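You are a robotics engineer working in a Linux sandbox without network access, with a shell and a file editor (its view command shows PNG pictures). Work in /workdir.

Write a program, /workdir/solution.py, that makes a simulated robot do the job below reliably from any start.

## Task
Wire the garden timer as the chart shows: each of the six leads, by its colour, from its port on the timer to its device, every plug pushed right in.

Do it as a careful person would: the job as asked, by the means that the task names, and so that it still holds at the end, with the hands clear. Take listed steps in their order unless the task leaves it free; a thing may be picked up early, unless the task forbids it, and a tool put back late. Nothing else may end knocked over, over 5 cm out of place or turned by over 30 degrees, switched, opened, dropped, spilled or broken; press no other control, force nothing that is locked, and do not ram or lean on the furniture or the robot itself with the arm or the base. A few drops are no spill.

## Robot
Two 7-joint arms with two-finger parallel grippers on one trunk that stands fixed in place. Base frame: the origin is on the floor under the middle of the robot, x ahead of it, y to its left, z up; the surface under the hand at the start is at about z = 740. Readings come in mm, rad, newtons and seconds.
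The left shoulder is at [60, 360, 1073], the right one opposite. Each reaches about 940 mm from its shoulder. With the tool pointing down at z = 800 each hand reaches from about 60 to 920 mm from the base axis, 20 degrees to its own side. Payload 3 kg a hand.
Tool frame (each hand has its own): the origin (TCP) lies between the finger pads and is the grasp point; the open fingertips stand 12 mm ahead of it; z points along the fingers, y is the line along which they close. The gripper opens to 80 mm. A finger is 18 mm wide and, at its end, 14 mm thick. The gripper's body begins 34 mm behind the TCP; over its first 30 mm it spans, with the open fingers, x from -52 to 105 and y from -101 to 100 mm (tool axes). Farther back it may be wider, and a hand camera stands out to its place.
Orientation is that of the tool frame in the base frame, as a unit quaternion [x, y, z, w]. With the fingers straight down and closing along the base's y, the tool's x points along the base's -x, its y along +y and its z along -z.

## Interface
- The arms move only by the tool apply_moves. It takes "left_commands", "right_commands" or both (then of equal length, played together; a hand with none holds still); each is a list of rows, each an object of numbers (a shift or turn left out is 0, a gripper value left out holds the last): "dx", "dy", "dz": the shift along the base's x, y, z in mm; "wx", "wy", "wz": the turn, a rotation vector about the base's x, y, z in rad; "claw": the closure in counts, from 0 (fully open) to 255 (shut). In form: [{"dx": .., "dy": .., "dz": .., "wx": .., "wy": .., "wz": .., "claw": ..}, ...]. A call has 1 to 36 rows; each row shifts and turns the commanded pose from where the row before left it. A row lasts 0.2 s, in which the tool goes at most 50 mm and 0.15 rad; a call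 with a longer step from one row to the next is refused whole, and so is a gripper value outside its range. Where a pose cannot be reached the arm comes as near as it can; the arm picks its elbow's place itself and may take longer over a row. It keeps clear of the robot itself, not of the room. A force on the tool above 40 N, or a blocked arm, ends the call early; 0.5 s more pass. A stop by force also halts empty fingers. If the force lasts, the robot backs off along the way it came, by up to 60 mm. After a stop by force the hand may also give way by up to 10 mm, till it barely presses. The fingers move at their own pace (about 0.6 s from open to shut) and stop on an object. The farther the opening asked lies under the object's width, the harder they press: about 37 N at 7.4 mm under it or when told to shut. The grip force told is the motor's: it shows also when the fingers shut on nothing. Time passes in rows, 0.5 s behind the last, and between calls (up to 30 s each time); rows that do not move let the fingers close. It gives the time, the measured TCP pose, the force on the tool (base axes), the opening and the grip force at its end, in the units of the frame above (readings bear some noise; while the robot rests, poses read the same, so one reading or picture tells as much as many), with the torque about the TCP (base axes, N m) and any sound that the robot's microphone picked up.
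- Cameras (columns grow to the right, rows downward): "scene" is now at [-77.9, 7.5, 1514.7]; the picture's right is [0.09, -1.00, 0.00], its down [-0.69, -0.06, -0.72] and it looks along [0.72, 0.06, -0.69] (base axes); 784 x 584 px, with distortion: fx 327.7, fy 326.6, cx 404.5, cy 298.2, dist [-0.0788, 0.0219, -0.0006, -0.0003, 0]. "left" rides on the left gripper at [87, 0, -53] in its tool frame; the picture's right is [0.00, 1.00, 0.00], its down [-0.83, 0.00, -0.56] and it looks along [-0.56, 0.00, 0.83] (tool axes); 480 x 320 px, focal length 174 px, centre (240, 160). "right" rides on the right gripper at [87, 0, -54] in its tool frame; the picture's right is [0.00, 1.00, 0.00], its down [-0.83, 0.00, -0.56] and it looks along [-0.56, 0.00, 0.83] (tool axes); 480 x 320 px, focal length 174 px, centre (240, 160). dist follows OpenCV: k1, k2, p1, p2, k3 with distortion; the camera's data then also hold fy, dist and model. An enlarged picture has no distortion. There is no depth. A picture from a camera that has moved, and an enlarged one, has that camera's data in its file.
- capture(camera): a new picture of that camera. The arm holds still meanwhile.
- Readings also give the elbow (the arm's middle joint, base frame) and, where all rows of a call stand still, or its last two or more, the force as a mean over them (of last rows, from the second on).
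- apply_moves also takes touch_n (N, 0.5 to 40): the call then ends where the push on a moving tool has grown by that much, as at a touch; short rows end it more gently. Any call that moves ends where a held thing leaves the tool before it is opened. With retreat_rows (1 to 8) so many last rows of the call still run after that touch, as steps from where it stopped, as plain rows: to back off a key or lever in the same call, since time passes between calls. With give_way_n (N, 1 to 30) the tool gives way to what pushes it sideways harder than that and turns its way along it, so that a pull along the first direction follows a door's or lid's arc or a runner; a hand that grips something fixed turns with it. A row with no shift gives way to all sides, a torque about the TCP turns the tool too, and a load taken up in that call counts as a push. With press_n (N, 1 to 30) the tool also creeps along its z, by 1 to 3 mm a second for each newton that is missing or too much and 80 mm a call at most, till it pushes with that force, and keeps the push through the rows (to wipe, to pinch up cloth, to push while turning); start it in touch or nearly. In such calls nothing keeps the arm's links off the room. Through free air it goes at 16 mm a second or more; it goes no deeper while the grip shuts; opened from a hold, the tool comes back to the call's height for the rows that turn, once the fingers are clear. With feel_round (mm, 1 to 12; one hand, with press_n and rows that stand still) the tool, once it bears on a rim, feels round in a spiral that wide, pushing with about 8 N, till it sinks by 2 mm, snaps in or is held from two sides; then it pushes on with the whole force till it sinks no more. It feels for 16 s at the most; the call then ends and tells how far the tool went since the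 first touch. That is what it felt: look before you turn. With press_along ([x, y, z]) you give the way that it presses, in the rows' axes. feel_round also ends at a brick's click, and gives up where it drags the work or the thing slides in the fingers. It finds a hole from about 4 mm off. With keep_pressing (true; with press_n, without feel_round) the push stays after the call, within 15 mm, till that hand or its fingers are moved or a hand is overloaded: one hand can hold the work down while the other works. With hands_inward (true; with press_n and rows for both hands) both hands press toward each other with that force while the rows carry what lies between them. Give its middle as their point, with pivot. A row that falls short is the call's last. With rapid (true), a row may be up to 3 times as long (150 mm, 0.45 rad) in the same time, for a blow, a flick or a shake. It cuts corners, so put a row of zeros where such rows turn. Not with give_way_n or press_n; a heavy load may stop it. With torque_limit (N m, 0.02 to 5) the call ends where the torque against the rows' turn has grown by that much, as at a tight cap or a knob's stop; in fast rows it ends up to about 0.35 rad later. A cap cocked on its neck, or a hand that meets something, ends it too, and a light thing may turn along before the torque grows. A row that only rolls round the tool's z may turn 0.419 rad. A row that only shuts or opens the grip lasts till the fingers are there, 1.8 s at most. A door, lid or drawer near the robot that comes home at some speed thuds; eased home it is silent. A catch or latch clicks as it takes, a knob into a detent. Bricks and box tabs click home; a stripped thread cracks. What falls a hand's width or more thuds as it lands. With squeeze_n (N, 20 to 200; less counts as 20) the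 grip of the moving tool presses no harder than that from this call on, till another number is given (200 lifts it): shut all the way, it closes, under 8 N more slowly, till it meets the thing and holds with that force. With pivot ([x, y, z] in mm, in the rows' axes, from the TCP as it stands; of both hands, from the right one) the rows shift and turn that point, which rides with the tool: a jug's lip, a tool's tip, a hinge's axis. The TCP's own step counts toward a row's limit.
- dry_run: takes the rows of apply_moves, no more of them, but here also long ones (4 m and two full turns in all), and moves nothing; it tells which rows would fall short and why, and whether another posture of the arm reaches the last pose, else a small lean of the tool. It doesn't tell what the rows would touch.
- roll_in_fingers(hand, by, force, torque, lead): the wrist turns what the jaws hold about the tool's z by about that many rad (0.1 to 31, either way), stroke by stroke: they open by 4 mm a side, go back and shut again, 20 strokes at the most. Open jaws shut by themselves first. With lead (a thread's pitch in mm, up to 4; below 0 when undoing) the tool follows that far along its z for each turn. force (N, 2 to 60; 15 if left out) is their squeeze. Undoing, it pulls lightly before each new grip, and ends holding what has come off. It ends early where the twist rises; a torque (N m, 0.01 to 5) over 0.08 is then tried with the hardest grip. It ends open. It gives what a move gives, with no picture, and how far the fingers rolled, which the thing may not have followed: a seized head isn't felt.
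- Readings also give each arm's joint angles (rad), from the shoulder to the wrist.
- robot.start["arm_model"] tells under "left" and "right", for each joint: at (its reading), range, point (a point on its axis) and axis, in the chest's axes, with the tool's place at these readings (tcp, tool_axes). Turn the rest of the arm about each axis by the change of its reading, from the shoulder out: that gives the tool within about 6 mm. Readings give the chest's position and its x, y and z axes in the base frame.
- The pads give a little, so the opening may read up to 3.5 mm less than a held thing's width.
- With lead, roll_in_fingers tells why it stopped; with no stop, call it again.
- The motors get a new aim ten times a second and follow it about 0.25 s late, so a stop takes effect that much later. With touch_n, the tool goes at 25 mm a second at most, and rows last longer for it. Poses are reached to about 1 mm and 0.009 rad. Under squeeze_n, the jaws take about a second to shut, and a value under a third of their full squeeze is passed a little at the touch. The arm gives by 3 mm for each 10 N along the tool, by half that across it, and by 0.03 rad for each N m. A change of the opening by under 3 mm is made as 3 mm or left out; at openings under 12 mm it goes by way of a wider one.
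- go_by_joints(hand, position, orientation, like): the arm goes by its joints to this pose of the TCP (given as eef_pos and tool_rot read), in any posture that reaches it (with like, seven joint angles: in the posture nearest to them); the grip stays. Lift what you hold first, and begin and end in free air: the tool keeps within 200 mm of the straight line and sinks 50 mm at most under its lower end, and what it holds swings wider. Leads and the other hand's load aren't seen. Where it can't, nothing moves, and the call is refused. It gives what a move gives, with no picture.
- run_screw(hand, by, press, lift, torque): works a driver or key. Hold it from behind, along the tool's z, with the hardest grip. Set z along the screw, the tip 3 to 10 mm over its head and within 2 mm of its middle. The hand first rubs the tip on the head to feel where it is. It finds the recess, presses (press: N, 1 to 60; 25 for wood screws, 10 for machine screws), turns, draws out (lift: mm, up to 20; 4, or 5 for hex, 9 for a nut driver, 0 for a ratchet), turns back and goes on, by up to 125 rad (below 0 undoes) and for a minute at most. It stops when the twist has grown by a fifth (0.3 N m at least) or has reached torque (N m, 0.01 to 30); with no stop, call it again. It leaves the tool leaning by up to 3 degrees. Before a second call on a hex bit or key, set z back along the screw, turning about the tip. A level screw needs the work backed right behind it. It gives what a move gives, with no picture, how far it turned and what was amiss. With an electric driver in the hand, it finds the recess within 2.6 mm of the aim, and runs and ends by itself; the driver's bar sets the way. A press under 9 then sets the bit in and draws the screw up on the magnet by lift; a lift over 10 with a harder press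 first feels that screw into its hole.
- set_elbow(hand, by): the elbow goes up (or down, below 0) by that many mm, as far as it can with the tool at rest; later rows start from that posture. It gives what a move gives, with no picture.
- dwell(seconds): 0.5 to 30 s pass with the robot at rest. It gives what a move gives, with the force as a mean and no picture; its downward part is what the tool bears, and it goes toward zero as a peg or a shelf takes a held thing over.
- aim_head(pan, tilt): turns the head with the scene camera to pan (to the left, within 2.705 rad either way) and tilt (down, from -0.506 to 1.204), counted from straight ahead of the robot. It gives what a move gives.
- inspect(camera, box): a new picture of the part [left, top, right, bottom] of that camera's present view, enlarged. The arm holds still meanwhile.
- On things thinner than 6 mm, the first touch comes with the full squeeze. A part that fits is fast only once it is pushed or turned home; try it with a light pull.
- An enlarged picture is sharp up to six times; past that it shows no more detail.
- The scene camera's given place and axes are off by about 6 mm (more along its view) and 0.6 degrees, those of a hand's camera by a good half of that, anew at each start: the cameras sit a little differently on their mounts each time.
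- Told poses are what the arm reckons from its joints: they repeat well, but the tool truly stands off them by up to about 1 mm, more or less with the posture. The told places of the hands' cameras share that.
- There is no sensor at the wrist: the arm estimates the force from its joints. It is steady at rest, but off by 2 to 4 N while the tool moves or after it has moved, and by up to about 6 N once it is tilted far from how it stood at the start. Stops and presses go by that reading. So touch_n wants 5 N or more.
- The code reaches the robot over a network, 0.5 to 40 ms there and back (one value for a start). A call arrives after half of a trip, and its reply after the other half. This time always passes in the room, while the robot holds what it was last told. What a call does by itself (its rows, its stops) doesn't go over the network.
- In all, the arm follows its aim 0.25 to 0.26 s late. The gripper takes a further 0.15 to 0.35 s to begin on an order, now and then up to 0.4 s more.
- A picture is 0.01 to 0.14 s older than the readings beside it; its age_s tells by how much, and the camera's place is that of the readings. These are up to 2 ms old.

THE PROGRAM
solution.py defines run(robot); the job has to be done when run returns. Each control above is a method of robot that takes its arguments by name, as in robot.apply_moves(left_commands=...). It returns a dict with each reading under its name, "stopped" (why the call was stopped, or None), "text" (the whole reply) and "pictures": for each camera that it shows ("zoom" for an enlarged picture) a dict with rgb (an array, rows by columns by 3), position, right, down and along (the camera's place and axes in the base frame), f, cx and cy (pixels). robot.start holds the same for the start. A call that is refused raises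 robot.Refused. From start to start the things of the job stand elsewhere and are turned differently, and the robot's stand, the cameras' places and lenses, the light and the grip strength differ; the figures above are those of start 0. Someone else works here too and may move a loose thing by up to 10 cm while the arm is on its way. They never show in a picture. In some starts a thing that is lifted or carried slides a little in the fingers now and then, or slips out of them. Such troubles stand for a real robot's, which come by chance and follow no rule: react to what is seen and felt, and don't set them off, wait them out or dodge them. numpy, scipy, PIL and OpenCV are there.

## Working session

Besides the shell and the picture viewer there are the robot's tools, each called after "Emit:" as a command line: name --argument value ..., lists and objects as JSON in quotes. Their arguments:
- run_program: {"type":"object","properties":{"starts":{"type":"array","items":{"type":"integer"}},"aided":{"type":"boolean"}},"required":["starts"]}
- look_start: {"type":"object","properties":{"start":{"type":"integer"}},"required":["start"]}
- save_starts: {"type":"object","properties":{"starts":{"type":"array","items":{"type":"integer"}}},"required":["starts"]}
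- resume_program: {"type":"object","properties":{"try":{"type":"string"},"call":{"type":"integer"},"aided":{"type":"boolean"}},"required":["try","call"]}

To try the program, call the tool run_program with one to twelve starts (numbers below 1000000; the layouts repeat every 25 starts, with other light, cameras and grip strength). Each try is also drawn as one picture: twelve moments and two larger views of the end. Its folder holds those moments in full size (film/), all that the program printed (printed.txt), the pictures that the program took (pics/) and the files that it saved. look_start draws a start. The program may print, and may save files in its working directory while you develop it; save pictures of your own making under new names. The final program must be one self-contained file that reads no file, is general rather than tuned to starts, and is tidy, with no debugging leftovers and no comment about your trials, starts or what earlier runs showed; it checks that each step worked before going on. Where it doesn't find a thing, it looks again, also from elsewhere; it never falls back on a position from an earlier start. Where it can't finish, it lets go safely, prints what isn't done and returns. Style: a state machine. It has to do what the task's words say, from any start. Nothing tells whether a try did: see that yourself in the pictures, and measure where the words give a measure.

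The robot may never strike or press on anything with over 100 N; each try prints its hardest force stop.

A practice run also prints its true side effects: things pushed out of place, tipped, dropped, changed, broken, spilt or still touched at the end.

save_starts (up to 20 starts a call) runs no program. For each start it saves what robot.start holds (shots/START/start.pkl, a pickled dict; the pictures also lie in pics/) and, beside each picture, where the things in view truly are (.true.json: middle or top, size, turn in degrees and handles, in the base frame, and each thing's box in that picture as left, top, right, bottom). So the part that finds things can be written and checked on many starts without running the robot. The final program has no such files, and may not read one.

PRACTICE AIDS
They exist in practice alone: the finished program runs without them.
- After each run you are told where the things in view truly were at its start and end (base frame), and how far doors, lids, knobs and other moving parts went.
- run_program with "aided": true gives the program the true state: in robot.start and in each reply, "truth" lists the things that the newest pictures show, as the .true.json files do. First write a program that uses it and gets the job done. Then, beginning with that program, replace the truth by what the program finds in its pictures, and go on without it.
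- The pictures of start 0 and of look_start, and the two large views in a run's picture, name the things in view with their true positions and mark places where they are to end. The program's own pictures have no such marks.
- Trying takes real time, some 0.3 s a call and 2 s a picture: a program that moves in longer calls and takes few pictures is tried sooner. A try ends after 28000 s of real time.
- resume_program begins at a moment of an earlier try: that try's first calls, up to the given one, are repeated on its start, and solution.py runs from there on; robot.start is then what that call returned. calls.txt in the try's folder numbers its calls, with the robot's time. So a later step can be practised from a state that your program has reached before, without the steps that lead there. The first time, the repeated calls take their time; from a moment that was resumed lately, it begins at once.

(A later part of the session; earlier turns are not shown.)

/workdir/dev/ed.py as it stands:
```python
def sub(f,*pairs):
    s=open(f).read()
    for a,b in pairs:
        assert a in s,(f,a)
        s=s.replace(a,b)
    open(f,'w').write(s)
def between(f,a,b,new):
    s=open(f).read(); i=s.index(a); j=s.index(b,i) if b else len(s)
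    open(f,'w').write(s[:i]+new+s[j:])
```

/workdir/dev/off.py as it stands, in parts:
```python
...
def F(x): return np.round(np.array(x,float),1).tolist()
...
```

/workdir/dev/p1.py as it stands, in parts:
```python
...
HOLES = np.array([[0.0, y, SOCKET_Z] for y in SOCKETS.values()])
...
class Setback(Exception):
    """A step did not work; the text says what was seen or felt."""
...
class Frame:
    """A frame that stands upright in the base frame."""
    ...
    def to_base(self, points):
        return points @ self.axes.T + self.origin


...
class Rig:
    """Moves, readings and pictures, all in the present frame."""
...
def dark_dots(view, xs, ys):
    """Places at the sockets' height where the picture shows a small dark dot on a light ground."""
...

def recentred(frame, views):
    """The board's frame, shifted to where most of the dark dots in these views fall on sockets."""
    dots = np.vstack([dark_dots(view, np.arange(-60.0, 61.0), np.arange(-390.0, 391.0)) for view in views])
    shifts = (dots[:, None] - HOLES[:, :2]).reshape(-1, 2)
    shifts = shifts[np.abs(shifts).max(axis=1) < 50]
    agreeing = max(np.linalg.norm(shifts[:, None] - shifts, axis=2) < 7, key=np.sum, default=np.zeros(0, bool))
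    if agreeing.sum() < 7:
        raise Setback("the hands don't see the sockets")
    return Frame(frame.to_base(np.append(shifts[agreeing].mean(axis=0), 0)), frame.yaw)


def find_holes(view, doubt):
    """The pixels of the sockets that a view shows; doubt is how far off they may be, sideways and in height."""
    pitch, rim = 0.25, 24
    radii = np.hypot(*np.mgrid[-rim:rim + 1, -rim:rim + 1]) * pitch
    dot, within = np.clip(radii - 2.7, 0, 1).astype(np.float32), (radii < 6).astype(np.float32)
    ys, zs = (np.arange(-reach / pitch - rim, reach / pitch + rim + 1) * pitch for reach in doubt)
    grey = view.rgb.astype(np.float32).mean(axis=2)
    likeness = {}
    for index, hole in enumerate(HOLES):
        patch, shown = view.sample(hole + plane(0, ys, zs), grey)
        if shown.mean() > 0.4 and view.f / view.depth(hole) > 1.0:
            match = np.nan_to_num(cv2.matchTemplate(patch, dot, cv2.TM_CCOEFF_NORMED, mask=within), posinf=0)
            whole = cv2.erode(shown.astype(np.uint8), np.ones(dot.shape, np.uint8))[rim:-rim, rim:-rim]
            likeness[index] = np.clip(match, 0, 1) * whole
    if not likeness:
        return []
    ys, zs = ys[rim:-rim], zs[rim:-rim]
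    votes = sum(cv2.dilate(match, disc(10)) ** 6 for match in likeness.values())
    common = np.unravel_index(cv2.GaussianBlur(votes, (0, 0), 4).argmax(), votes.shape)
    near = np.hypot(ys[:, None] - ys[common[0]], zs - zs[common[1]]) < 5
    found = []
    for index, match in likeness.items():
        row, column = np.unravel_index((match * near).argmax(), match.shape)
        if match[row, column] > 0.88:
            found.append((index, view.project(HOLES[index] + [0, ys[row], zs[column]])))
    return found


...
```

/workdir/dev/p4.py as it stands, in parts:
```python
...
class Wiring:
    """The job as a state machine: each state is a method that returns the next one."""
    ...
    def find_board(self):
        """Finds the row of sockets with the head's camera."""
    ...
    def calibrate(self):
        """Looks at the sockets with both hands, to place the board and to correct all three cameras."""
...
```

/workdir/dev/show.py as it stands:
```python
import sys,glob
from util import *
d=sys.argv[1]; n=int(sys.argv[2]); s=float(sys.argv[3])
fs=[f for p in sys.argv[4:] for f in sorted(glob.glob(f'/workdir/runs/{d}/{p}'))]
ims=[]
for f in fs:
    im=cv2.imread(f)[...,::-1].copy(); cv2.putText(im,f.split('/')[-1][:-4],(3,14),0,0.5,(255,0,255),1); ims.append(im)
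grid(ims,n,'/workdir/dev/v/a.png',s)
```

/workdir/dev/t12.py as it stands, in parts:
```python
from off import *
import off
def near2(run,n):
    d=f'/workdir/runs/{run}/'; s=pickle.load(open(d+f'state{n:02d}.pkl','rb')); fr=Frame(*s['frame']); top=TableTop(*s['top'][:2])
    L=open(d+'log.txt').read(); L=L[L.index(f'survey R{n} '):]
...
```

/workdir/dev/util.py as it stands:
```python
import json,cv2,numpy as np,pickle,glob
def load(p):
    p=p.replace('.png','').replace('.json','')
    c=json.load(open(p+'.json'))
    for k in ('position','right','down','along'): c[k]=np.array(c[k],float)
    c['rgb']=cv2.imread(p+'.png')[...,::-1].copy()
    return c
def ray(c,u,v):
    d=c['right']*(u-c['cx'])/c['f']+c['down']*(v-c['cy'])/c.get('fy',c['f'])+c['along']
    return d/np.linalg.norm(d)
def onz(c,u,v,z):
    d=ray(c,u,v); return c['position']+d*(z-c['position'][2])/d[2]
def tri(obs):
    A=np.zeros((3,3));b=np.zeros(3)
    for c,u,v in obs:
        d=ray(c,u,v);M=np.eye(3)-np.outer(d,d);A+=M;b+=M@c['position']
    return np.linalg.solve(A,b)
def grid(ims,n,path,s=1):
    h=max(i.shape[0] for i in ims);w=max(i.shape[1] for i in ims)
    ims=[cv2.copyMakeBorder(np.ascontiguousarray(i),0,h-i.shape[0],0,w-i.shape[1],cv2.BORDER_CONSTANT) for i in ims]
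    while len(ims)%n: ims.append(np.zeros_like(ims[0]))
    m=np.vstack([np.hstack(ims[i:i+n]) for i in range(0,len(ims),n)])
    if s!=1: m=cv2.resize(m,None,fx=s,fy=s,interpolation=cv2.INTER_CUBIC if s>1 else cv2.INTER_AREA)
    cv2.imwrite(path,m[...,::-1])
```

View /workdir/dev/v/a.png

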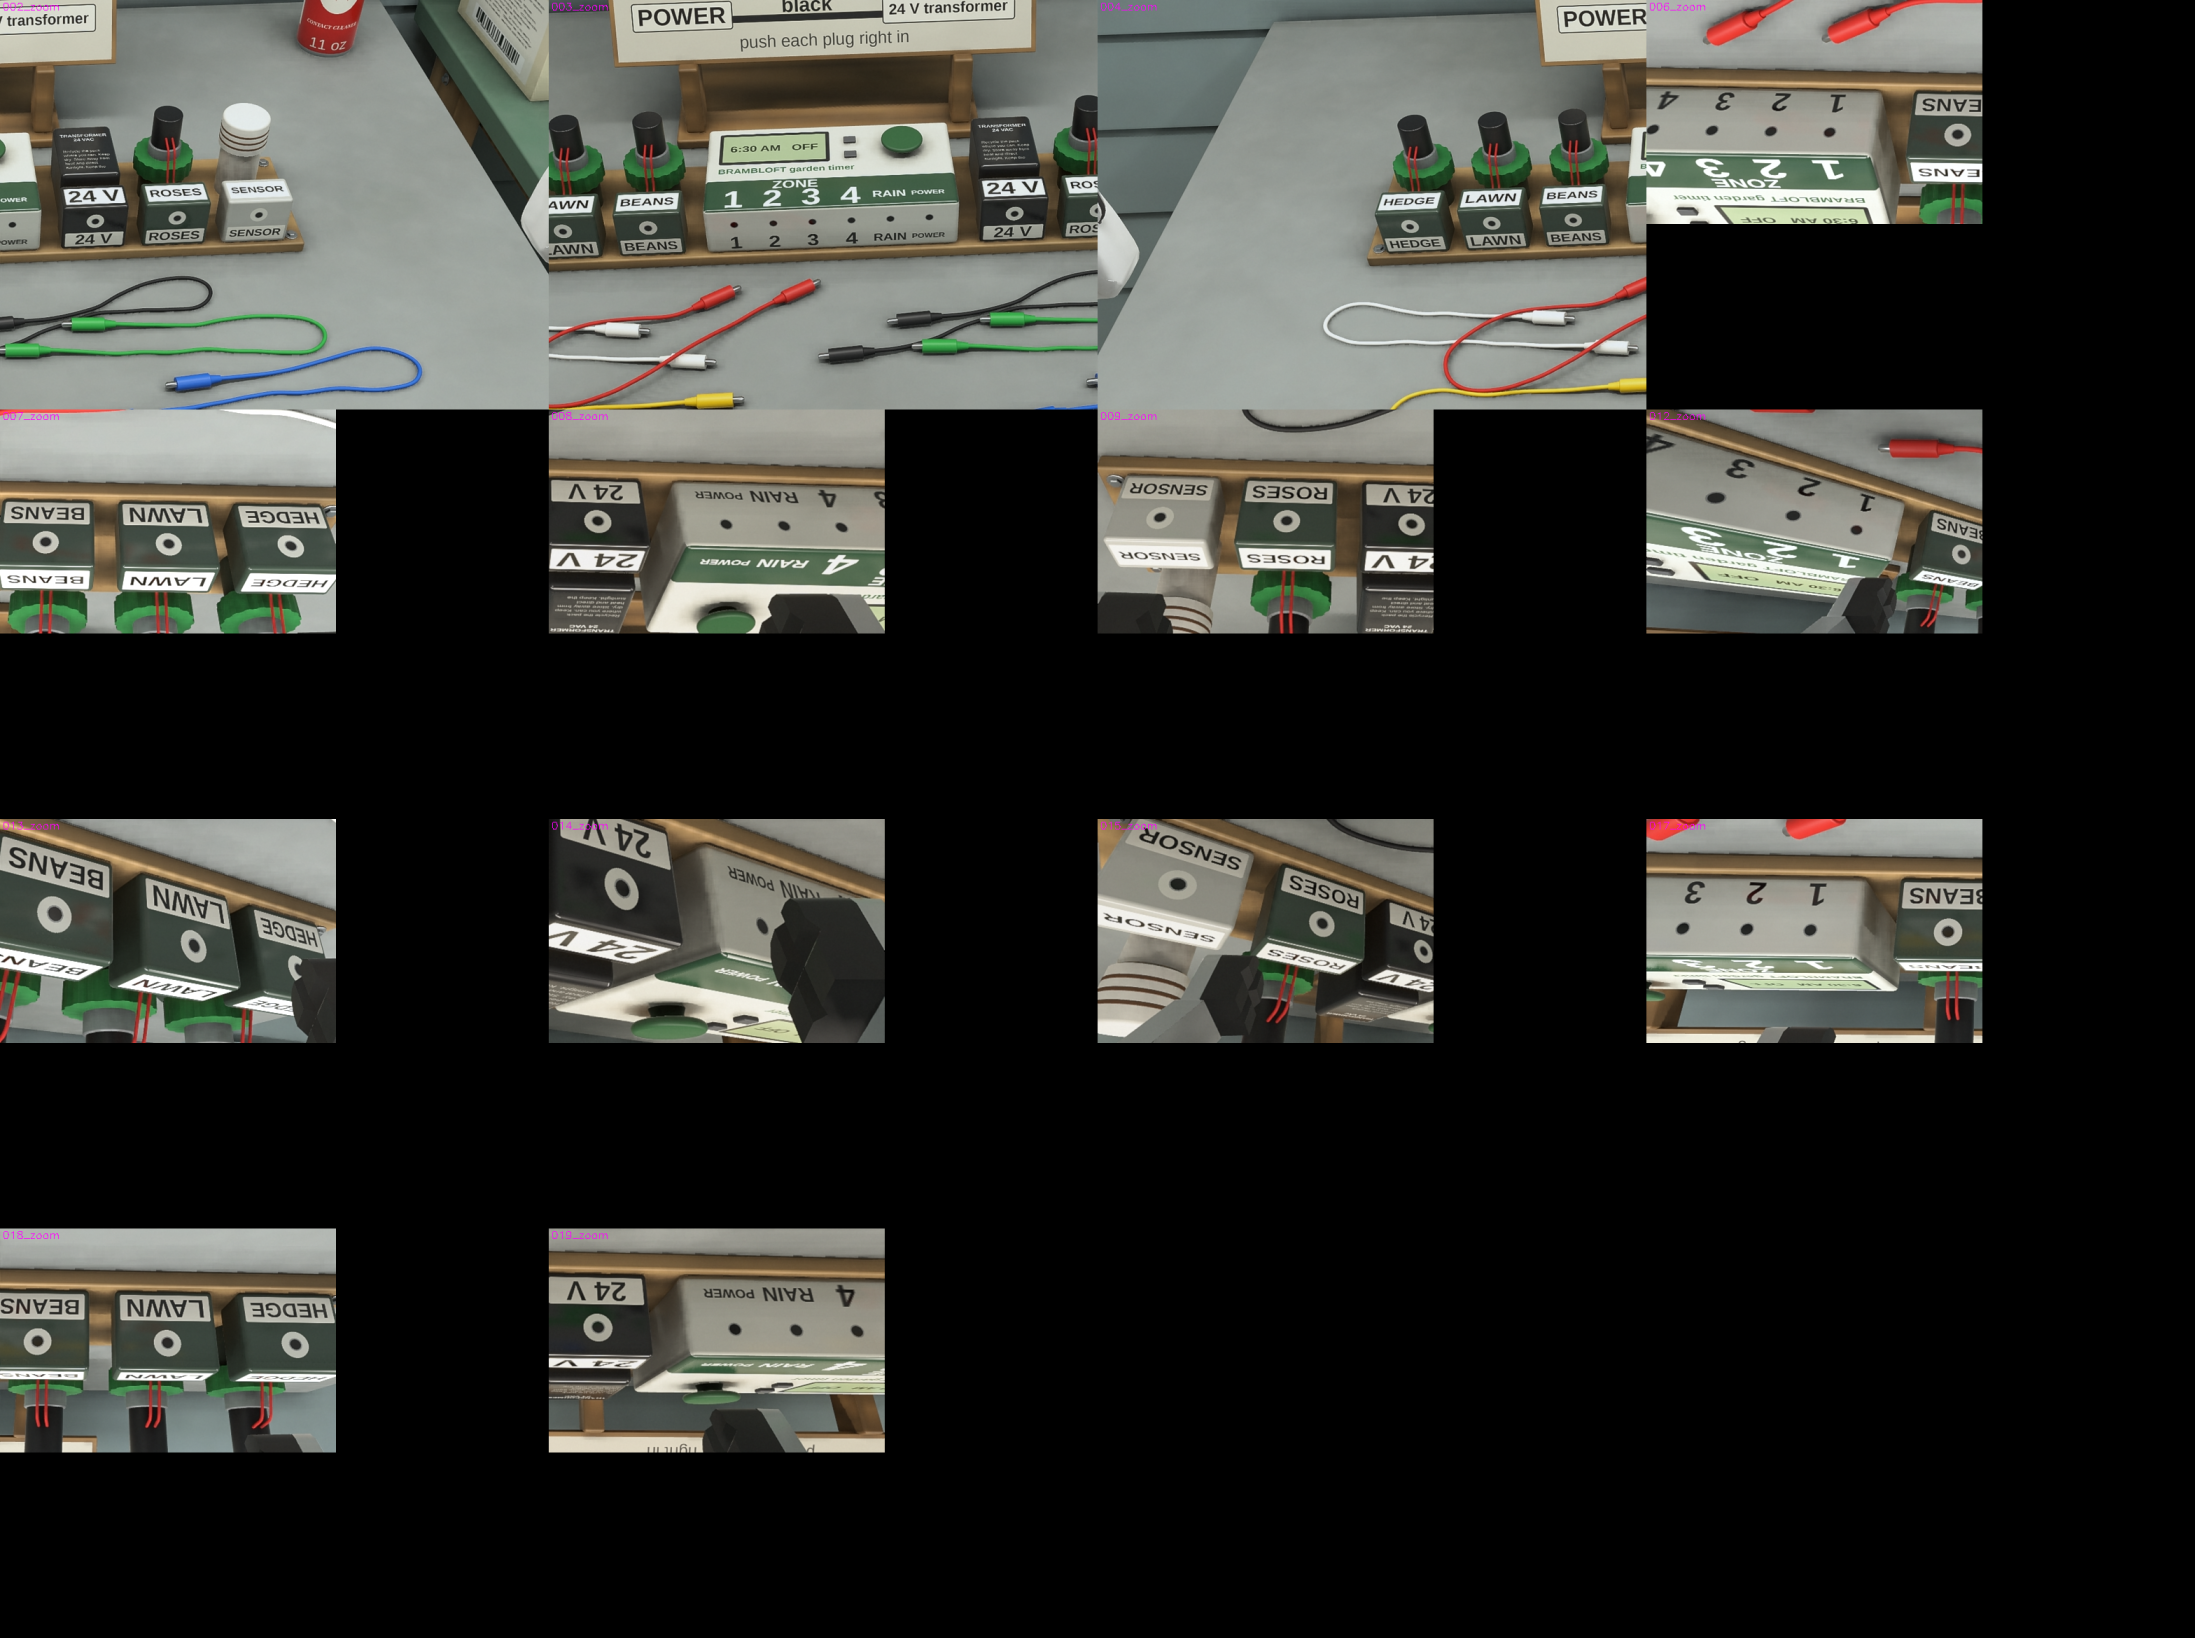

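```bash
cd /workdir/dev; cat > t17.py <<'P'
from off import *
from multiprocessing import Pool
cv2.setNumThreads(1)
class R:
    def __init__(s): s.frame=Frame(); s.fix={c:np.zeros(7) for c in ('scene','left','right')}
    view=Rig.view
    def move_both(s,*a,**k): pass
    def parked(s,h): return None
    def look(s,c,pts): return s.view(c,s.pics.pop(0))
class Done(Exception): pass
def one(a):
    d,rolled=a
    fs=sorted(glob.glob(d+'/pics/*_zoom.png'),key=lambda f:int(f.split('/')[-1].split('_')[0]))[:23]
    r=R(); r.pics=[load(f) for f in fs]
    if rolled:
        for p in r.pics[:3]:
            M=Rotation.from_rotvec(np.radians(rolled)*p['along']).as_matrix()
            for k in('right','down'): p[k]=M@p[k]
    w=Wiring.__new__(Wiring); w.rig=r
    def stop(): raise Done
    w.go_to_lookouts=stop
    log=[]
    global adjust
    ad=adjust
    def spy(rig,s):
        c=Counter(c for c,_,f in s for _ in f); y=rig.frame.yaw; ok=ad(rig,s); log.append(f"{y:.1f}:{c['scene']}/{c['left']}/{c['right']}"); return ok
    adjust=spy
    y0=99
    try:
        w.find_board(); y0=r.frame.yaw; w.calibrate()
    except Done: res='ok'
    except Setback as e: res=str(e)+str(Counter(c for c,_,f in w.sightings for _ in f) if hasattr(w,'sightings') else '')
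    adjust=ad
    spread={'scene':[6,6,12,.012,.012,.012,.01]}
    mx=max(np.abs(r.fix[c]/spread.get(c,[4,4,6,.006,.006,.006,.01])).max() for c in r.fix)
    return f"{d.split('/')[-1]} {rolled} y0 {y0:.1f} {' '.join(log)} {F(r.frame.origin)} {r.frame.yaw:.2f} max {mx:.1f} {res}"
if __name__=='__main__':
    rolls=eval(sys.argv[1])
    ds=[d for p in sys.argv[2:] for d in sorted(glob.glob('/workdir/runs/'+p))]
    with Pool(os.cpu_count()) as P:
        for l in P.imap(one,[(d,x) for d in ds for x in rolls]): print(l,flush=True)
P
nproc; time OMP_NUM_THREADS=1 OPENBLAS_NUM_THREADS=1 python t17.py '(0,)' '040*' '039*'
```

```text
2
040_start125 0 y0 0.7  [776.8, 100.1, 739.9] -0.01 max 1.4 ok
040_start126 0 y0 -0.6  [776.0, -99.5, 738.5] -0.03 max 1.8 ok
040_start127 0 y0 -0.3  [776.3, -100.5, 738.9] 0.07 max 1.3 ok
040_start128 0 y0 -0.0  [776.2, 0.2, 739.5] -0.03 max 1.3 ok
040_start129 0 y0 -0.0  [776.9, -49.8, 739.6] -0.01 max 1.2 ok
040_start130 0 y0 1.6  [783.4, -1.7, 740.0] 1.60 max 0.0 a camera sees too few socketsCounter({'left': 32, 'scene': 16, 'right': 15})
040_start131 0 y0 0.6  [776.3, -49.8, 738.9] 0.04 max 1.3 ok
040_start132 0 y0 0.3  [776.5, -1.2, 738.2] 0.18 max 1.2 ok
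040_start133 0 y0 -0.3  [776.6, -49.8, 738.9] -0.05 max 1.2 ok
040_start134 0 y0 0.6  [776.6, -0.3, 739.3] 0.08 max 1.0 ok
040_start135 0 y0 -0.3  [776.8, 50.2, 740.0] 0.08 max 1.4 ok
040_start136 0 y0 -0.3  [776.4, -101.0, 739.5] 0.02 max 1.8 ok
039_start100 0 y0 -1.0  [776.5, 99.8, 739.1] 0.18 max 1.4 ok
039_start101 0 y0 0.3  [776.5, -99.7, 739.0] -0.06 max 1.0 ok
039_start102 0 y0 0.9  [776.8, -100.5, 739.0] -0.07 max 0.9 ok
039_start103 0 y0 -0.0  [775.8, 0.0, 738.1] -0.00 max 1.2 ok
039_start104 0 y0 -0.3  [777.0, -51.1, 739.5] -0.23 max 1.3 ok
039_start105 0 y0 -0.3  [776.7, -0.0, 739.2] -0.01 max 1.1 ok
039_start106 0 y0 0.6  [776.5, -51.3, 739.3] 0.08 max 0.9 ok
039_start107 0 y0 -0.3  [776.4, 0.4, 739.7] -0.01 max 0.9 ok
039_start108 0 y0 0.6  [776.3, -49.5, 739.4] -0.14 max 1.3 ok
039_start109 0 y0 -0.3  [776.8, -0.9, 739.1] 0.00 max 0.6 ok
039_start110 0 y0 -0.3  [776.7, 49.2, 739.1] -0.01 max 1.2 ok
039_start111 0 y0 0.3  [776.5, -100.1, 738.9] 0.04 max 1.0 ok
real	0m38.491s
user	1m8.533s
sys	0m0.958s
```

```bash
cd /workdir/dev; python - <<'P'
from ed import *
between('p1.py','def recentred(','def find_holes(','''def recentred(frame, views):
    """The board's frame, turned and shifted to where most of the dark dots in these views fall on sockets."""
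    dots = np.vstack([dark_dots(view, np.arange(-60.0, 61.0), np.arange(-390.0, 391.0)) for view in views])
    best, best_votes = None, 5.0
    for turn in np.arange(-4.0, 4.1, 0.5):
        shifts = (dots[:, None] - Frame(yaw=turn).to_base(HOLES)[:, :2]).reshape(-1, 2)
        shifts = shifts[np.abs(shifts).max(axis=1) < 50]
        for votes in np.exp(-((shifts[:, None] - shifts) ** 2).sum(axis=2) / 8.0 ** 2):
            if votes.sum() > best_votes:
                best_votes = votes.sum()
                best = Frame(frame.to_base(np.append(votes @ shifts / best_votes, 0)), frame.yaw + turn)
    if best is None:
        raise Setback("the hands don't see the sockets")
    return best


''')
sub('t17.py',("    global adjust\n    ad=adjust\n","    import off\n    ad=off.adjust\n"),("    adjust=spy","    off.adjust=spy"),("    adjust=ad","    off.adjust=ad"))
P
time OMP_NUM_THREADS=1 OPENBLAS_NUM_THREADS=1 python t17.py '(0,1.5,-1.5)' '040*' | cut -c10-
```

```text
125 0 y0 0.7 -1.3:17/31/32 -0.0:17/31/32 -0.0:17/31/32 [776.8, 100.1, 739.8] -0.00 max 1.4 ok
125 1.5 y0 -1.3 -1.3:16/31/32 -0.0:17/31/32 -0.0:17/31/32 [776.8, 100.0, 739.8] -0.02 max 1.7 ok
125 -1.5 y0 2.9 -1.1:16/31/32 -0.0:17/31/32 -0.0:17/31/32 [776.9, 100.1, 739.7] -0.01 max 2.6 ok
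126 0 y0 -0.6 -2.6:18/30/27 -0.1:18/32/32 -0.0:18/32/32 [776.0, -99.5, 738.6] -0.04 max 1.8 ok
126 1.5 y0 -2.8 -2.8:17/30/26 -0.0:18/32/32 -0.0:18/32/32 [776.0, -99.5, 738.5] -0.05 max 2.8 ok
126 -1.5 y0 1.6 -2.4:18/30/28 -0.0:18/32/32 -0.0:18/32/32 [776.1, -99.5, 738.6] -0.03 max 1.8 ok
127 0 y0 -0.3 -2.3:18/31/26 0.1:18/32/31 0.1:18/32/31 [776.3, -100.6, 738.9] 0.06 max 1.2 ok
127 1.5 y0 -2.6 -2.1:18/32/27 0.1:18/32/31 0.1:18/32/31 [776.4, -100.6, 739.0] 0.07 max 2.5 ok
127 -1.5 y0 2.2 -1.8:18/32/28 0.1:18/32/31 0.1:18/32/31 [776.4, -100.6, 739.0] 0.08 max 1.8 ok
128 0 y0 -0.0 -2.0:15/31/25 -0.0:15/32/31 -0.1:15/32/31 [776.2, 0.1, 739.5] -0.03 max 1.3 ok
128 1.5 y0 -2.2 -2.2:15/31/24 -0.0:15/32/31 -0.1:15/32/31 [776.2, 0.2, 739.4] -0.04 max 1.9 ok
128 -1.5 y0 2.5 -1.5:15/31/25 -0.0:15/32/31 -0.0:15/32/31 [776.1, 0.2, 739.3] -0.03 max 2.4 ok
129 0 y0 -0.0 -1.0:17/32/32 -0.0:17/32/32 -0.0:17/32/32 [776.9, -49.9, 739.6] -0.01 max 1.2 ok
129 1.5 y0 -2.6 -1.1:17/31/32 -0.0:17/32/32 -0.0:17/32/32 [776.9, -49.8, 739.7] -0.03 max 2.2 ok
129 -1.5 y0 2.2 -1.3:17/31/32 -0.0:17/32/32 -0.0:17/32/32 [776.9, -49.8, 739.6] -0.00 max 2.1 ok
130 0 y0 1.6 -1.9:16/31/29 0.2:16/32/32 0.2:16/32/32 [776.8, -1.5, 739.3] 0.18 max 1.6 ok
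130 1.5 y0 -1.0 -1.5:16/32/32 0.2:16/32/32 0.2:16/32/32 [776.8, -1.6, 739.3] 0.16 max 1.6 ok
130 -1.5 y0 3.5 -0.5:16/32/32 0.2:16/32/32 0.2:16/32/32 [776.8, -1.5, 739.2] 0.19 max 3.3 ok
131 0 y0 0.6 0.1:16/31/32 0.0:16/31/32 0.1:16/31/32 [776.2, -49.9, 738.9] 0.06 max 1.3 ok
131 1.5 y0 -1.6 -0.1:16/31/32 0.1:16/31/32 0.0:16/31/32 [776.2, -50.0, 738.8] 0.06 max 1.8 ok
131 -1.5 y0 2.9 -0.1:16/31/32 0.0:16/31/32 0.1:16/31/32 [776.2, -49.9, 738.8] 0.07 max 2.6 ok
132 0 y0 0.3 -0.2:15/31/31 0.2:15/31/31 0.2:15/31/31 [776.4, -1.2, 738.3] 0.18 max 1.3 ok
132 1.5 y0 -1.6 -0.1:15/31/31 0.2:15/31/31 0.2:15/31/31 [776.5, -1.1, 738.3] 0.18 max 2.1 ok
132 -1.5 y0 2.6 0.1:15/31/31 0.2:15/31/31 0.2:15/31/31 [776.5, -1.3, 738.3] 0.19 max 2.2 ok
133 0 y0 -0.3 0.2:17/32/32 -0.0:17/32/32 -0.0:17/32/32 [776.6, -49.8, 738.8] -0.04 max 1.2 ok
133 1.5 y0 -2.2 0.3:17/32/32 -0.0:17/32/32 -0.0:17/32/32 [776.6, -49.8, 738.8] -0.04 max 2.4 ok
133 -1.5 y0 2.2 0.2:17/32/32 -0.0:17/32/32 -0.0:17/32/32 [776.6, -49.8, 738.9] -0.03 max 1.9 ok
134 0 y0 0.6 -0.4:16/32/32 0.1:16/32/32 0.1:16/32/32 [776.6, -0.2, 739.4] 0.09 max 0.9 ok
134 1.5 y0 -1.9 -0.4:16/32/32 0.1:16/32/32 0.1:16/32/32 [776.6, -0.2, 739.3] 0.08 max 1.8 ok
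134 -1.5 y0 2.6 -0.4:16/32/32 0.1:16/32/32 0.1:16/32/32 [776.6, -0.2, 739.4] 0.09 max 2.5 ok
135 0 y0 -0.3 0.2:17/30/33 0.1:17/30/33 0.1:17/30/33 [776.8, 50.2, 739.9] 0.08 max 1.4 ok
135 1.5 y0 -2.5 -0.0:17/30/33 0.1:17/30/33 0.1:17/30/33 [776.8, 50.2, 739.9] 0.07 max 2.6 ok
135 -1.5 y0 1.9 0.4:17/30/33 0.1:17/30/33 0.1:17/30/33 [776.8, 50.2, 739.8] 0.09 max 1.7 ok
136 0 y0 -0.3 0.2:18/31/31 0.0:18/31/31 0.0:18/31/31 [776.5, -101.0, 739.6] 0.02 max 1.7 ok
136 1.5 y0 -2.8 0.2:17/31/31 0.0:18/31/31 0.0:18/31/31 [776.5, -101.0, 739.5] 0.02 max 2.8 ok
136 -1.5 y0 1.6 0.1:18/31/31 0.0:18/31/31 0.0:18/31/31 [776.4, -101.0, 739.6] 0.01 max 1.7 ok
real	0m57.485s
user	1m46.570s
sys	0m0.804s
```

```bash
cd /workdir/dev; time OMP_NUM_THREADS=1 OPENBLAS_NUM_THREADS=1 python t17.py '(0,)' '029*' '030*' '032*' '033*' '039*' | awk '{printf "%s %s %s %s | ", substr($1,10), $4, $5, $NF} END{print ""}'; python show.py 040_start126 1 0.8 'near03.jpg' 'near04.jpg' 'top03.jpg'
```

```text
multiprocessing.pool.RemoteTraceback: 
"""
Traceback (most recent call last):
  File "/workdir/dev/t17.py", line 30, in one
    w.find_board(); y0=r.frame.yaw; w.calibrate()
    ~~~~~~~~~~~~^^
  File "<string>", line 1092, in find_board
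  File "/workdir/dev/t17.py", line 9, in look
    def look(s,c,pts): return s.view(c,s.pics.pop(0))
                                       ~~~~~~~~~~^^^
IndexError: pop from empty list
"""

The above exception was the direct cause of the following exception:

Traceback (most recent call last):
  File "/workdir/dev/t17.py", line 41, in <module>
    for l in P.imap(one,[(d,x) for d in ds for x in rolls]): print(l,flush=True)
             ~~~~~~^^^^^^^^^^^^^^^^^^^^^^^^^^^^^^^^^^^^^^^^
IndexError: pop from empty list

real	0m0.735s
user	0m0.466s
sys	0m0.110s
```

View /workdir/dev/v/a.png

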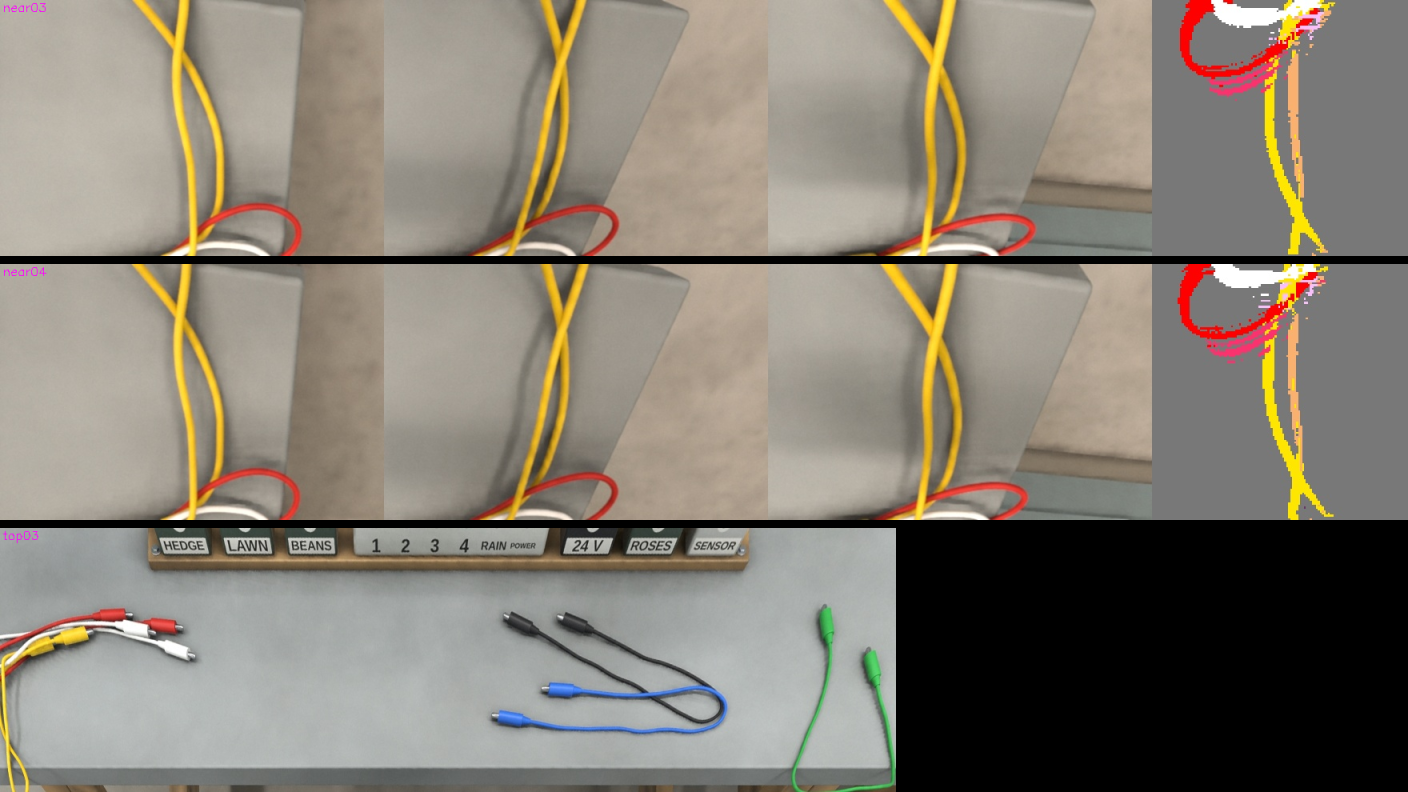

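```bash
cd /workdir/dev; grep -n "R1 \|choose\|draw_out\|lay_out\|take" ../runs/040_start126/log.txt | head -6 | cut -c1-420; python - <<'P'
from util import *
d='/workdir/runs/040_start126/'
S=pickle.load(open(d+'survey01.pkl','rb'))
a=cv2.imread(d+'top01.jpg')[...,::-1]; n=cv2.imread(d+'near01.jpg')[...,::-1]
ims=[S[1][0]['rgb'],S[2][0]['rgb']]
row=np.hstack(ims)[200:]
w=row.shape[1]
def fit(i): return cv2.resize(i,(w,int(i.shape[0]*w/i.shape[1])))
cv2.imwrite('v/a.png',np.vstack([row,fit(np.hstack([S[3][0]['rgb'],S[4][0]['rgb'],S[5][0]['rgb']])),fit(n)])[...,::-1])
P
ls -d ../runs/*/pics | while read d; do n=$(ls $d | wc -l); [ $n -gt 40 ] && echo -n "$(basename $(dirname $d)) "; done
```

```text
3:#36 t32 12s survey R1 in 0  | gre(-132,-53,6 h95 0.92) gre(-172,9,6 h95 0.71) yel(-208,68,6 h-104 0.96) yel(-162,127,6 h-100 0.95) red(-56,128,6 h-68 0.89) red(-57,60,6 h-63 0.87) blu(-196,-78,6 h81 0.99) blu(-160,-141,6 h86 0.95) whi(-101,109,9 h-95 0.83) whi(-134,41,6 h-84 0.74) bla(-75,-87,6 h63 0.80) bla(-77,-159,6 h68 0.74) 
4:#46 t32 1s choose yellow->None left cost 4.3/4.3 BEND [-131.4, 334.9, 12.0, -184.0, 0.0, 0.0] cover yel<red2,whi1 red<yel2,whi2 blu<gre2 whi<yel2,red3 bla<blu1 
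6:#52 t55 18s take [-140.2, 327.6, 13.6, -127.6, -0.2, 0.2] gap 2.3 F [1.1, 0.1, -0.9]  
7:#56 t62 30s draw_out [-119.1, 453.9, 103.9, -127.6, -0.2, 0.2] gap 2.3 F [-0.1, -1.5, -1.5]  
8:#57 t92 130s lay_out [-282.2, 503.5, 26.5, -23.0, 0.0, -0.1] gap 2.3 F [1.7, -0.1, -0.2]  
11:#73 t110 0s choose green->None right cost 4.3/4.3 BEND [-145.6, -256.3, 12.0, 185.1, 0.0, 0.0] cover yel<whi1 red<whi2 blu<gre2 whi<red2,yel1 bla<blu1,gre1 
034_start80 035_start85 037_start85 038_start80 039_start100 039_start101 039_start102 039_start103 039_start104 039_start105 039_start106 039_start107 039_start108 039_start109 039_start110 039_start111 040_start125 040_start126 040_start127 040_start128 040_start129 040_start130 040_start131 040_start132 040_start133 040_start134 040_start135 040_start136 
```

View /workdir/dev/v/a.png

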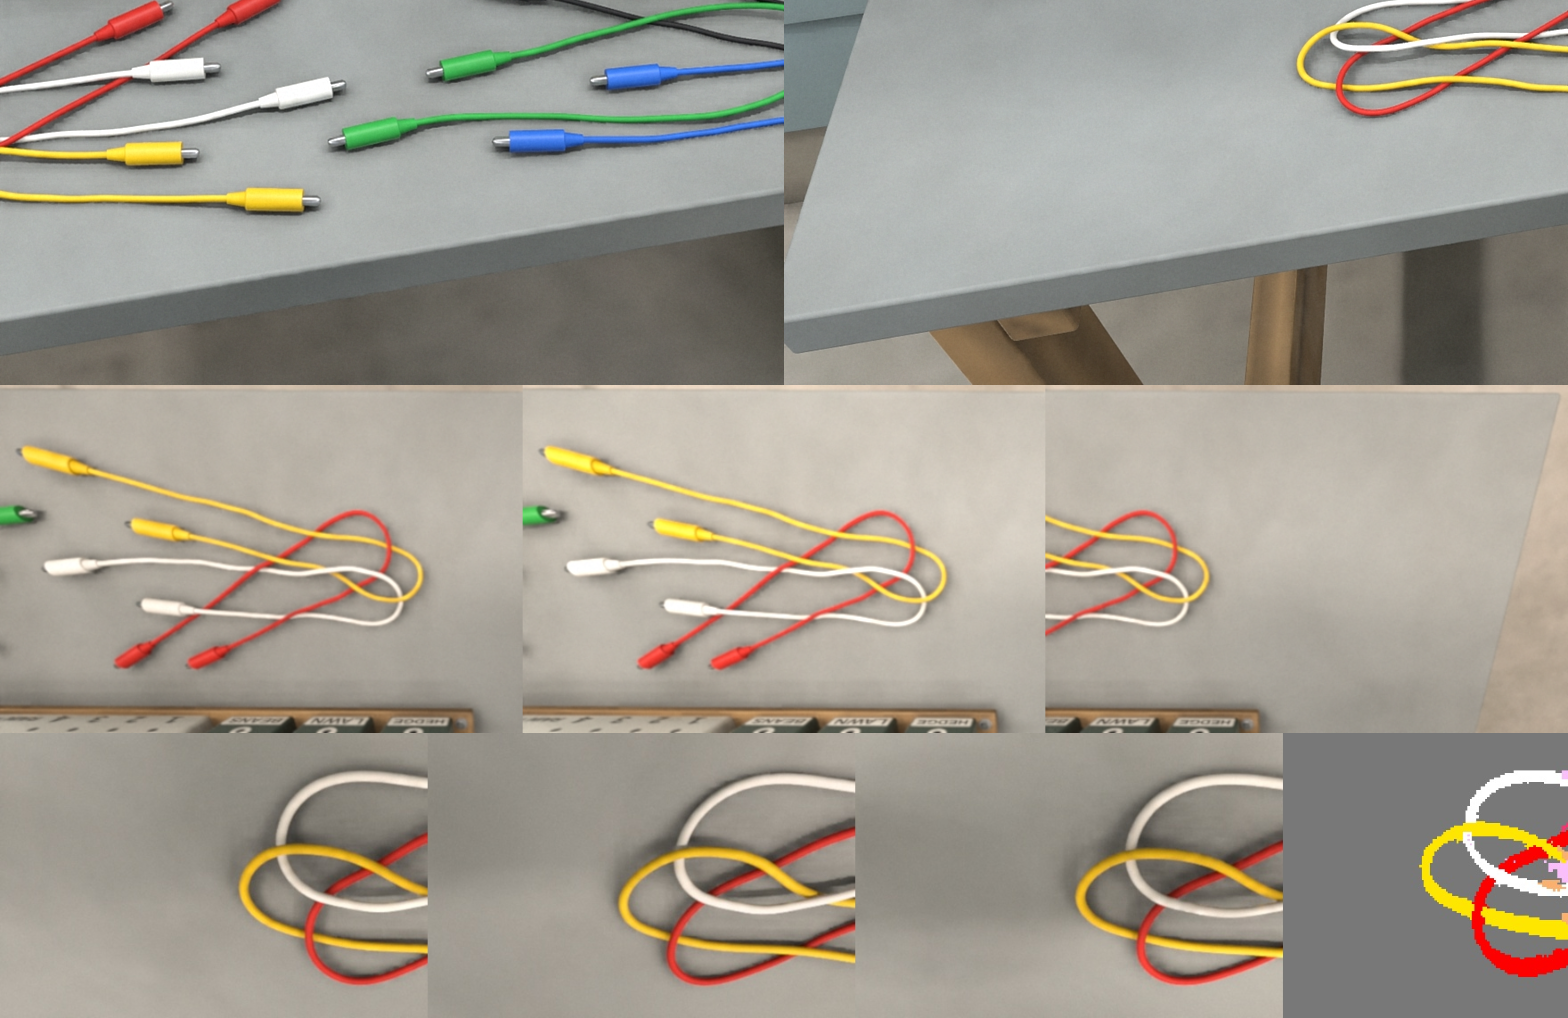

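```bash
cd /workdir/dev; for r in ../runs/0{29,30,32,33,39}*_start{1,26,51,76,101}; do [ -f $r/log.txt ] && (echo $r; grep "R1 " $r/log.txt | cut -c30-260;  grep -m1 choose $r/log.txt | cut -c1-200); done; ./brief.sh 040_start135 040_start136 | grep -B1 -A1 '!' | cut -c1-220; grep -B1 -A1 stopped ../runs/040_start1{27,31,35}/log.txt | cut -c9-260
```

```text
../runs/029_start26
 gre(-131,-53,6 h95 0.93) gre(-171,9,6 h96 0.78) yel(-207,67,6 h-104 0.95) yel(-161,127,6 h-101 0.94) red(-57,60,6 h-63 0.92) red(-56,128,6 h-68 0.82) blu(-195,-78,6 h80 0.99) blu(-159,-141,6 h86 0.92) whi(-101,108,6 h-96 0.83) whi
#46 t24 2s choose green->ZONE 1 right cost 1.0/0.7 direct [-130.1, -57.8, 14.0, 94.7, 16.0, 0.0] plug [-130.6, -52.5, 6.0] h95 p0 s0.93 cover yel<whi2,red2 red<whi2,yel3 blu<gre2 whi<yel2,red3 bla<gre
../runs/032_start51
gre(-131,-52,6 h95 0.97) gre(-171,9,6 h95 0.86) yel(-207,68,6 h-104 0.96) yel(-161,128,6 h-100 0.96) red(-55,129,6 h-68 0.93) red(-56,61,6 h-62 0.91) blu(-195,-78,6 h80 0.99) blu(-159,-141,6 h86 0.93) whi(-101,110,6 h-96 0.74) whi(
#46 t24 1s choose green->ZONE 1 right cost 1.0/0.7 direct [-130.7, -57.5, 14.0, 94.8, 16.0, 0.0] plug [-131.1, -52.2, 6.0] h95 p0 s0.97 cover yel<red2,whi2 red<whi2,yel2 blu<gre2 whi<red3,yel2 bla<blu
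../runs/033_start76
gre(-131,-52,6 h95 0.96) gre(-171,9,6 h96 0.83) yel(-207,67,6 h-104 0.96) yel(-161,126,6 h-100 0.95) red(-56,128,6 h-68 0.93) red(-57,60,6 h-63 0.92) blu(-195,-78,6 h80 0.99) blu(-159,-141,6 h86 0.92) whi(-101,108,6 h-96 0.82) whi(
#46 t22 0s choose green->ZONE 1 right cost 1.0/0.7 direct [-130.2, -57.8, 14.0, 94.6, 16.0, 0.0] plug [-130.6, -52.5, 6.0] h95 p0 s0.96 cover yel<red2,whi2 red<yel2,whi3 blu<gre2 whi<yel2,red3 bla<gre
../runs/039_start101
 gre(-131,-53,6 h95 0.95) gre(-171,9,6 h95 0.74) yel(-207,67,6 h-104 0.96) yel(-161,127,6 h-100 0.95) red(-55,128,6 h-68 0.92) red(-57,60,6 h-62 0.92) blu(-195,-78,6 h81 0.99) blu(-159,-141,6 h86 0.98) whi(-101,109,6 h-96 0.81) whi
#46 t24 2s choose yellow->None left cost 4.0/4.0 BEND [-129.5, 335.1, 12.0, -184.3, 0.0, 0.0] cover yel<red2,whi2 red<whi2,yel2 blu<gre2 whi<red3,yel2 bla<gre2,blu1 
#36 R1 in 0  yellow->None left 1.9/1.9 BEND [-197,361,12,-174,0,0] ~1.7B lay_out
#64 !!! the yellow  !survey:the yellow lead isn't seen where it was let go slip_free
#81 R3 in 0  blue->None right 1.8/1.8 BEND [-182,-292,12,169,0,0] ~1.8B lay_out
#109 R4 in 0  yellow->ZONE 2 left 7.3/6.9 RELAY [-68,283,16,-69,0,12] ~6.8R !take:the fingers stand 0.0 mm apart on the yellow lead
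#131 R5 in 0  yellow->ZONE 2 left 9.1/6.4 RELAY [-86,197,16,-79,0,12] ~9.1R !take:the fingers stand 0.0 mm apart on the yellow lead
#153 R6 in 0  yellow->ZONE 2 left 14.4/6.2 RELAY [-85,196,16,-78,0,12] ~8.8R lay_down
--
#66 R2 in 0  blue->None right 3.9/3.9 BEND [-172,-292,12,99,0,0] ~3.8B lay_out
#94 R3 in 0  yellow->ZONE 2 left 2.7/2.0 direct [-131,453,29,13,27,0] !approach:the yellow plug isn't seen where it was
#112 R4 in 0  yellow->ZONE 2 left 8.0/2.0 CABLE [-152,483,12,-15,0,0] ~1.9C lay_out
#137 R5 in 0  yellow->ZONE 2 left 6.6/3.4 direct [-156,422,14,71,16,0] ~3.4d !take:the fingers met something beside the yellow lead
#158 R6 in 0  yellow->ZONE 2 left 8.0/4.4 direct-SHALLOW [-151,400,27,29,13,0] !approach:the yellow plug isn't seen where it was
#176 R7 in 0  yellow->ZONE 2 left 8.6/2.6 CABLE [-175,384,12,34,0,0] ~2.5C lay_out
--
#504 R15 in 5 bla-169:-2.7 black->POWER right 0.8/0.8 direct [-111,-509,14,-47,16,0] ~0.8d P(-2.4,22)0.22/0.4 H(-1.8,34)
#557 R16 in 6 bla-90:-2.9 green->None right 2.0/2.0 BEND [-182,-420,12,165,0,0] ~2.2B !take:the fingers stand 0.0 mm apart on the green lead
#583 R17 in 6  green->None right 3.6/2.1 BEND [-172,-394,12,-5,0,0] ~2.1B lay_out
040_start127/log.txt-#188 t384 14s insert [-46.2, 55.4, 53.3, -0.1, 15.9, 0.0] gap 17.7 F [1.3, -0.7, -0.1] (11.8,-2) (6.3,2) (2.3,10) (-1.2,15) (-1.5,24) yel54:0.95/-0.2 
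040_start127/log.txt:      stopped: stopped in row 14 (left hand): the force on the tool passed its limit at 40 N (the reading
040_start127/log.txt-#196 t397 21s press_home [-46.1, 52.1, 51.6, 0.3, 14.6, 0.5] gap 5.1 F [-4.2, 0.5, 0.0] (5.2,-0) (5.0,20) (5.1,27) W (4.9,5) (4.8,23) (4.8,31) 

040_start127/log.txt-#524 t1106 20s insert [-45.9, 18.3, 53.2, 0.2, 15.5, -5.1] gap 17.7 F [2.7, -1.3, -1.5] (12.8,0) (6.9,4) (3.6,14) (-0.7,11) (-0.8,25) red18:0.97/0.4 
040_start127/log.txt:      stopped: stopped in row 15 (left hand): the force on the tool passed its limit at 41 N (the reading
040_start127/log.txt:      stopped: stopped in row 3 (left hand): the force on the tool passed its limit at 42 N (the readings
040_start127/log.txt-#532 t1121 26s press_home [-45.7, 16.0, 51.6, 0.7, 13.5, -4.1] gap 5.1 F [-3.8, 0.0, 1.1] (4.6,-3) (4.6,15) W (4.6,3) (4.6,21) (4.6,3) (4.6,26) (4.3,32) 

040_start131/log.txt-#299 t626 20s insert [-45.6, 167.3, 53.1, 0.2, 22.2, 9.0] gap 17.8 F [1.7, -0.9, -0.3] (12.2,-2) (6.3,2) (3.2,13) (0.3,17) (-1.3,16) (-1.8,22) blu169:0.91/0.8 
040_start131/log.txt:      stopped: stopped in row 10 (right hand): the force on the tool passed its limit at 40 N (the readin
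040_start131/log.txt-#308 t640 24s press_home [-41.1, 170.3, 50.8, -0.1, 20.8, 8.7] gap 6.8 F [-5.8, -0.8, -0.9] (3.7,-1) (3.7,18) (2.2,25) (0.2,26) (-0.6,29) W (-1.0,4) (-0.7,24) (-0.7,32) 

040_start135/log.txt-#207 t437 18s insert [-37.1, 54.4, 54.8, 0.0, 21.8, 5.4] gap 11.1 F [0.2, -0.0, -0.8] (12.1,-0) (6.7,3) W (6.5,21) yel54:0.86/4.2 
040_start135/log.txt:      stopped: stopped in row 10 (right hand): it sank and bears again, or is held from two sides; the co
040_start135/log.txt-      feel: []

040_start135/log.txt-#1041 t2097 22s insert [-44.5, -51.6, 53.7, 0.1, 16.0, -0.1] gap 18.0 F [3.7, -0.6, -0.1] (12.3,-0) (7.0,0) (3.2,9) (-0.8,13) (-0.8,23) whi-54:0.90/2.4 
040_start135/log.txt:      stopped: stopped in row 14 (left hand): the force on the tool passed its limit at 40 N (the reading
040_start135/log.txt:      stopped: stopped in row 4 (left hand): the force on the tool passed its limit at 40 N (the readings
040_start135/log.txt-#1049 t2114 30s press_home [-41.7, -55.9, 52.2, 0.3, 13.7, 0.5] gap 6.9 F [-5.4, 1.5, 1.0] (3.2,-4) (2.5,16) (1.6,26) (0.6,30) W (0.3,4) (0.5,22) (0.5,5) (0.5,23) (0.2,33) 
```

```bash
cd /workdir/dev; OMP_NUM_THREADS=1 OPENBLAS_NUM_THREADS=1 python t17.py '(0,)' '039*' | awk '{printf "%s %s %s %s | ", substr($1,10), $4, $5, $NF} END{print ""}'
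```

```text
100 -1.0 1.0:17/32/31 ok | 101 0.3 -1.7:17/32/31 ok | 102 0.9 -1.6:17/31/30 ok | 103 -0.0 0.5:16/29/31 ok | 104 -0.3 0.7:17/31/31 ok | 105 -0.3 -0.8:14/32/32 ok | 106 0.6 0.1:16/31/32 ok | 107 -0.3 -0.8:16/31/32 ok | 108 0.6 -0.4:17/32/32 ok | 109 -0.3 0.7:16/31/32 ok | 110 -0.3 0.2:17/32/32 ok | 111 0.3 0.8:15/30/32 ok | 
```

```bash
cd /workdir/dev; sed -n 4,14p ../runs/040_start135/log.txt | cut -c1-200; python - <<'P'
from util import *
d='/workdir/runs/040_start135/'
ins=[int(l.split()[0]) for l in open(d+'calls.txt') if l.split()[-1]=='inspect']
pics=sorted(glob.glob(d+'pics/*_zoom.png'),key=lambda f:int(f.split('/')[-1].split('_')[0]))
k=[i for i,c in enumerate(ins) if c>64][:9]
I=[cv2.imread(pics[i])[...,::-1] for i in k]
w=1120
def fit(i): return cv2.resize(i,(w,int(i.shape[0]*w/i.shape[1])))
rows=[fit(np.hstack([cv2.resize(I[2],(430,320)),I[4],I[5]])),cv2.imread(d+'top03.jpg')[...,::-1],cv2.imread('/workdir/runs/040_start136/top01.jpg')[...,::-1],cv2.imread('/workdir/runs/040_start136/top03.jpg')[...,::-1]]
cv2.imwrite('v/a.png',np.vstack(rows)[...,::-1])
P
```

```text
#46 t30 0s choose yellow->None left cost 1.9/1.9 BEND [-197.8, 361.3, 12.0, -174.3, 0.0, 0.0] cover  
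#46 t44 10s approach yellow->None left cost 3.6/1.7 BEND [-197.8, 361.3, 12.0, -174.3, 0.0, 0.0] 
#52 t53 10s take [-198.0, 360.9, 12.1, -174.4, -0.0, 0.0] gap 2.4 F [1.5, 0.7, 2.4]  
#56 t61 19s draw_out [-200.7, 491.1, 102.9, -174.4, -0.0, 0.0] gap 2.4 F [1.3, -0.6, 1.1]  
#57 t94 68s lay_out [-272.2, 502.1, 30.6, -86.8, 0.0, 0.2] gap 2.4 F [1.7, 1.5, 1.6]  
#62 t97 8s let_go  
#64 t118 56s survey  !!! the yellow lead isn't seen where it was let go
#74 t156 30s slip_free [-272.8, 499.8, 78.6, -87.3, -0.1, -0.1] gap 79.8 F [2.1, -0.0, 0.3]  
#81 t172 22s survey R3 in 0  | gre(-121,-171,6 h89 0.95) gre(-136,-92,6 h90 0.90) yel(-85,200,6 h100 0.96) yel(-68,286,6 h110 0.95) red(-64,25,6 h-74 0.86) red(-48,96,6 h-75 0.82) blu(-169,-85,6 h92 0
#91 t172 0s choose blue->None right cost 1.8/1.8 BEND [-182.3, -292.3, 12.0, 169.9, 0.0, 0.0] cover yel<red1 
#91 t184 10s approach blue->None right cost 3.6/1.8 BEND [-182.5, -293.8, 12.0, 169.9, 0.0, 0.0] 
```

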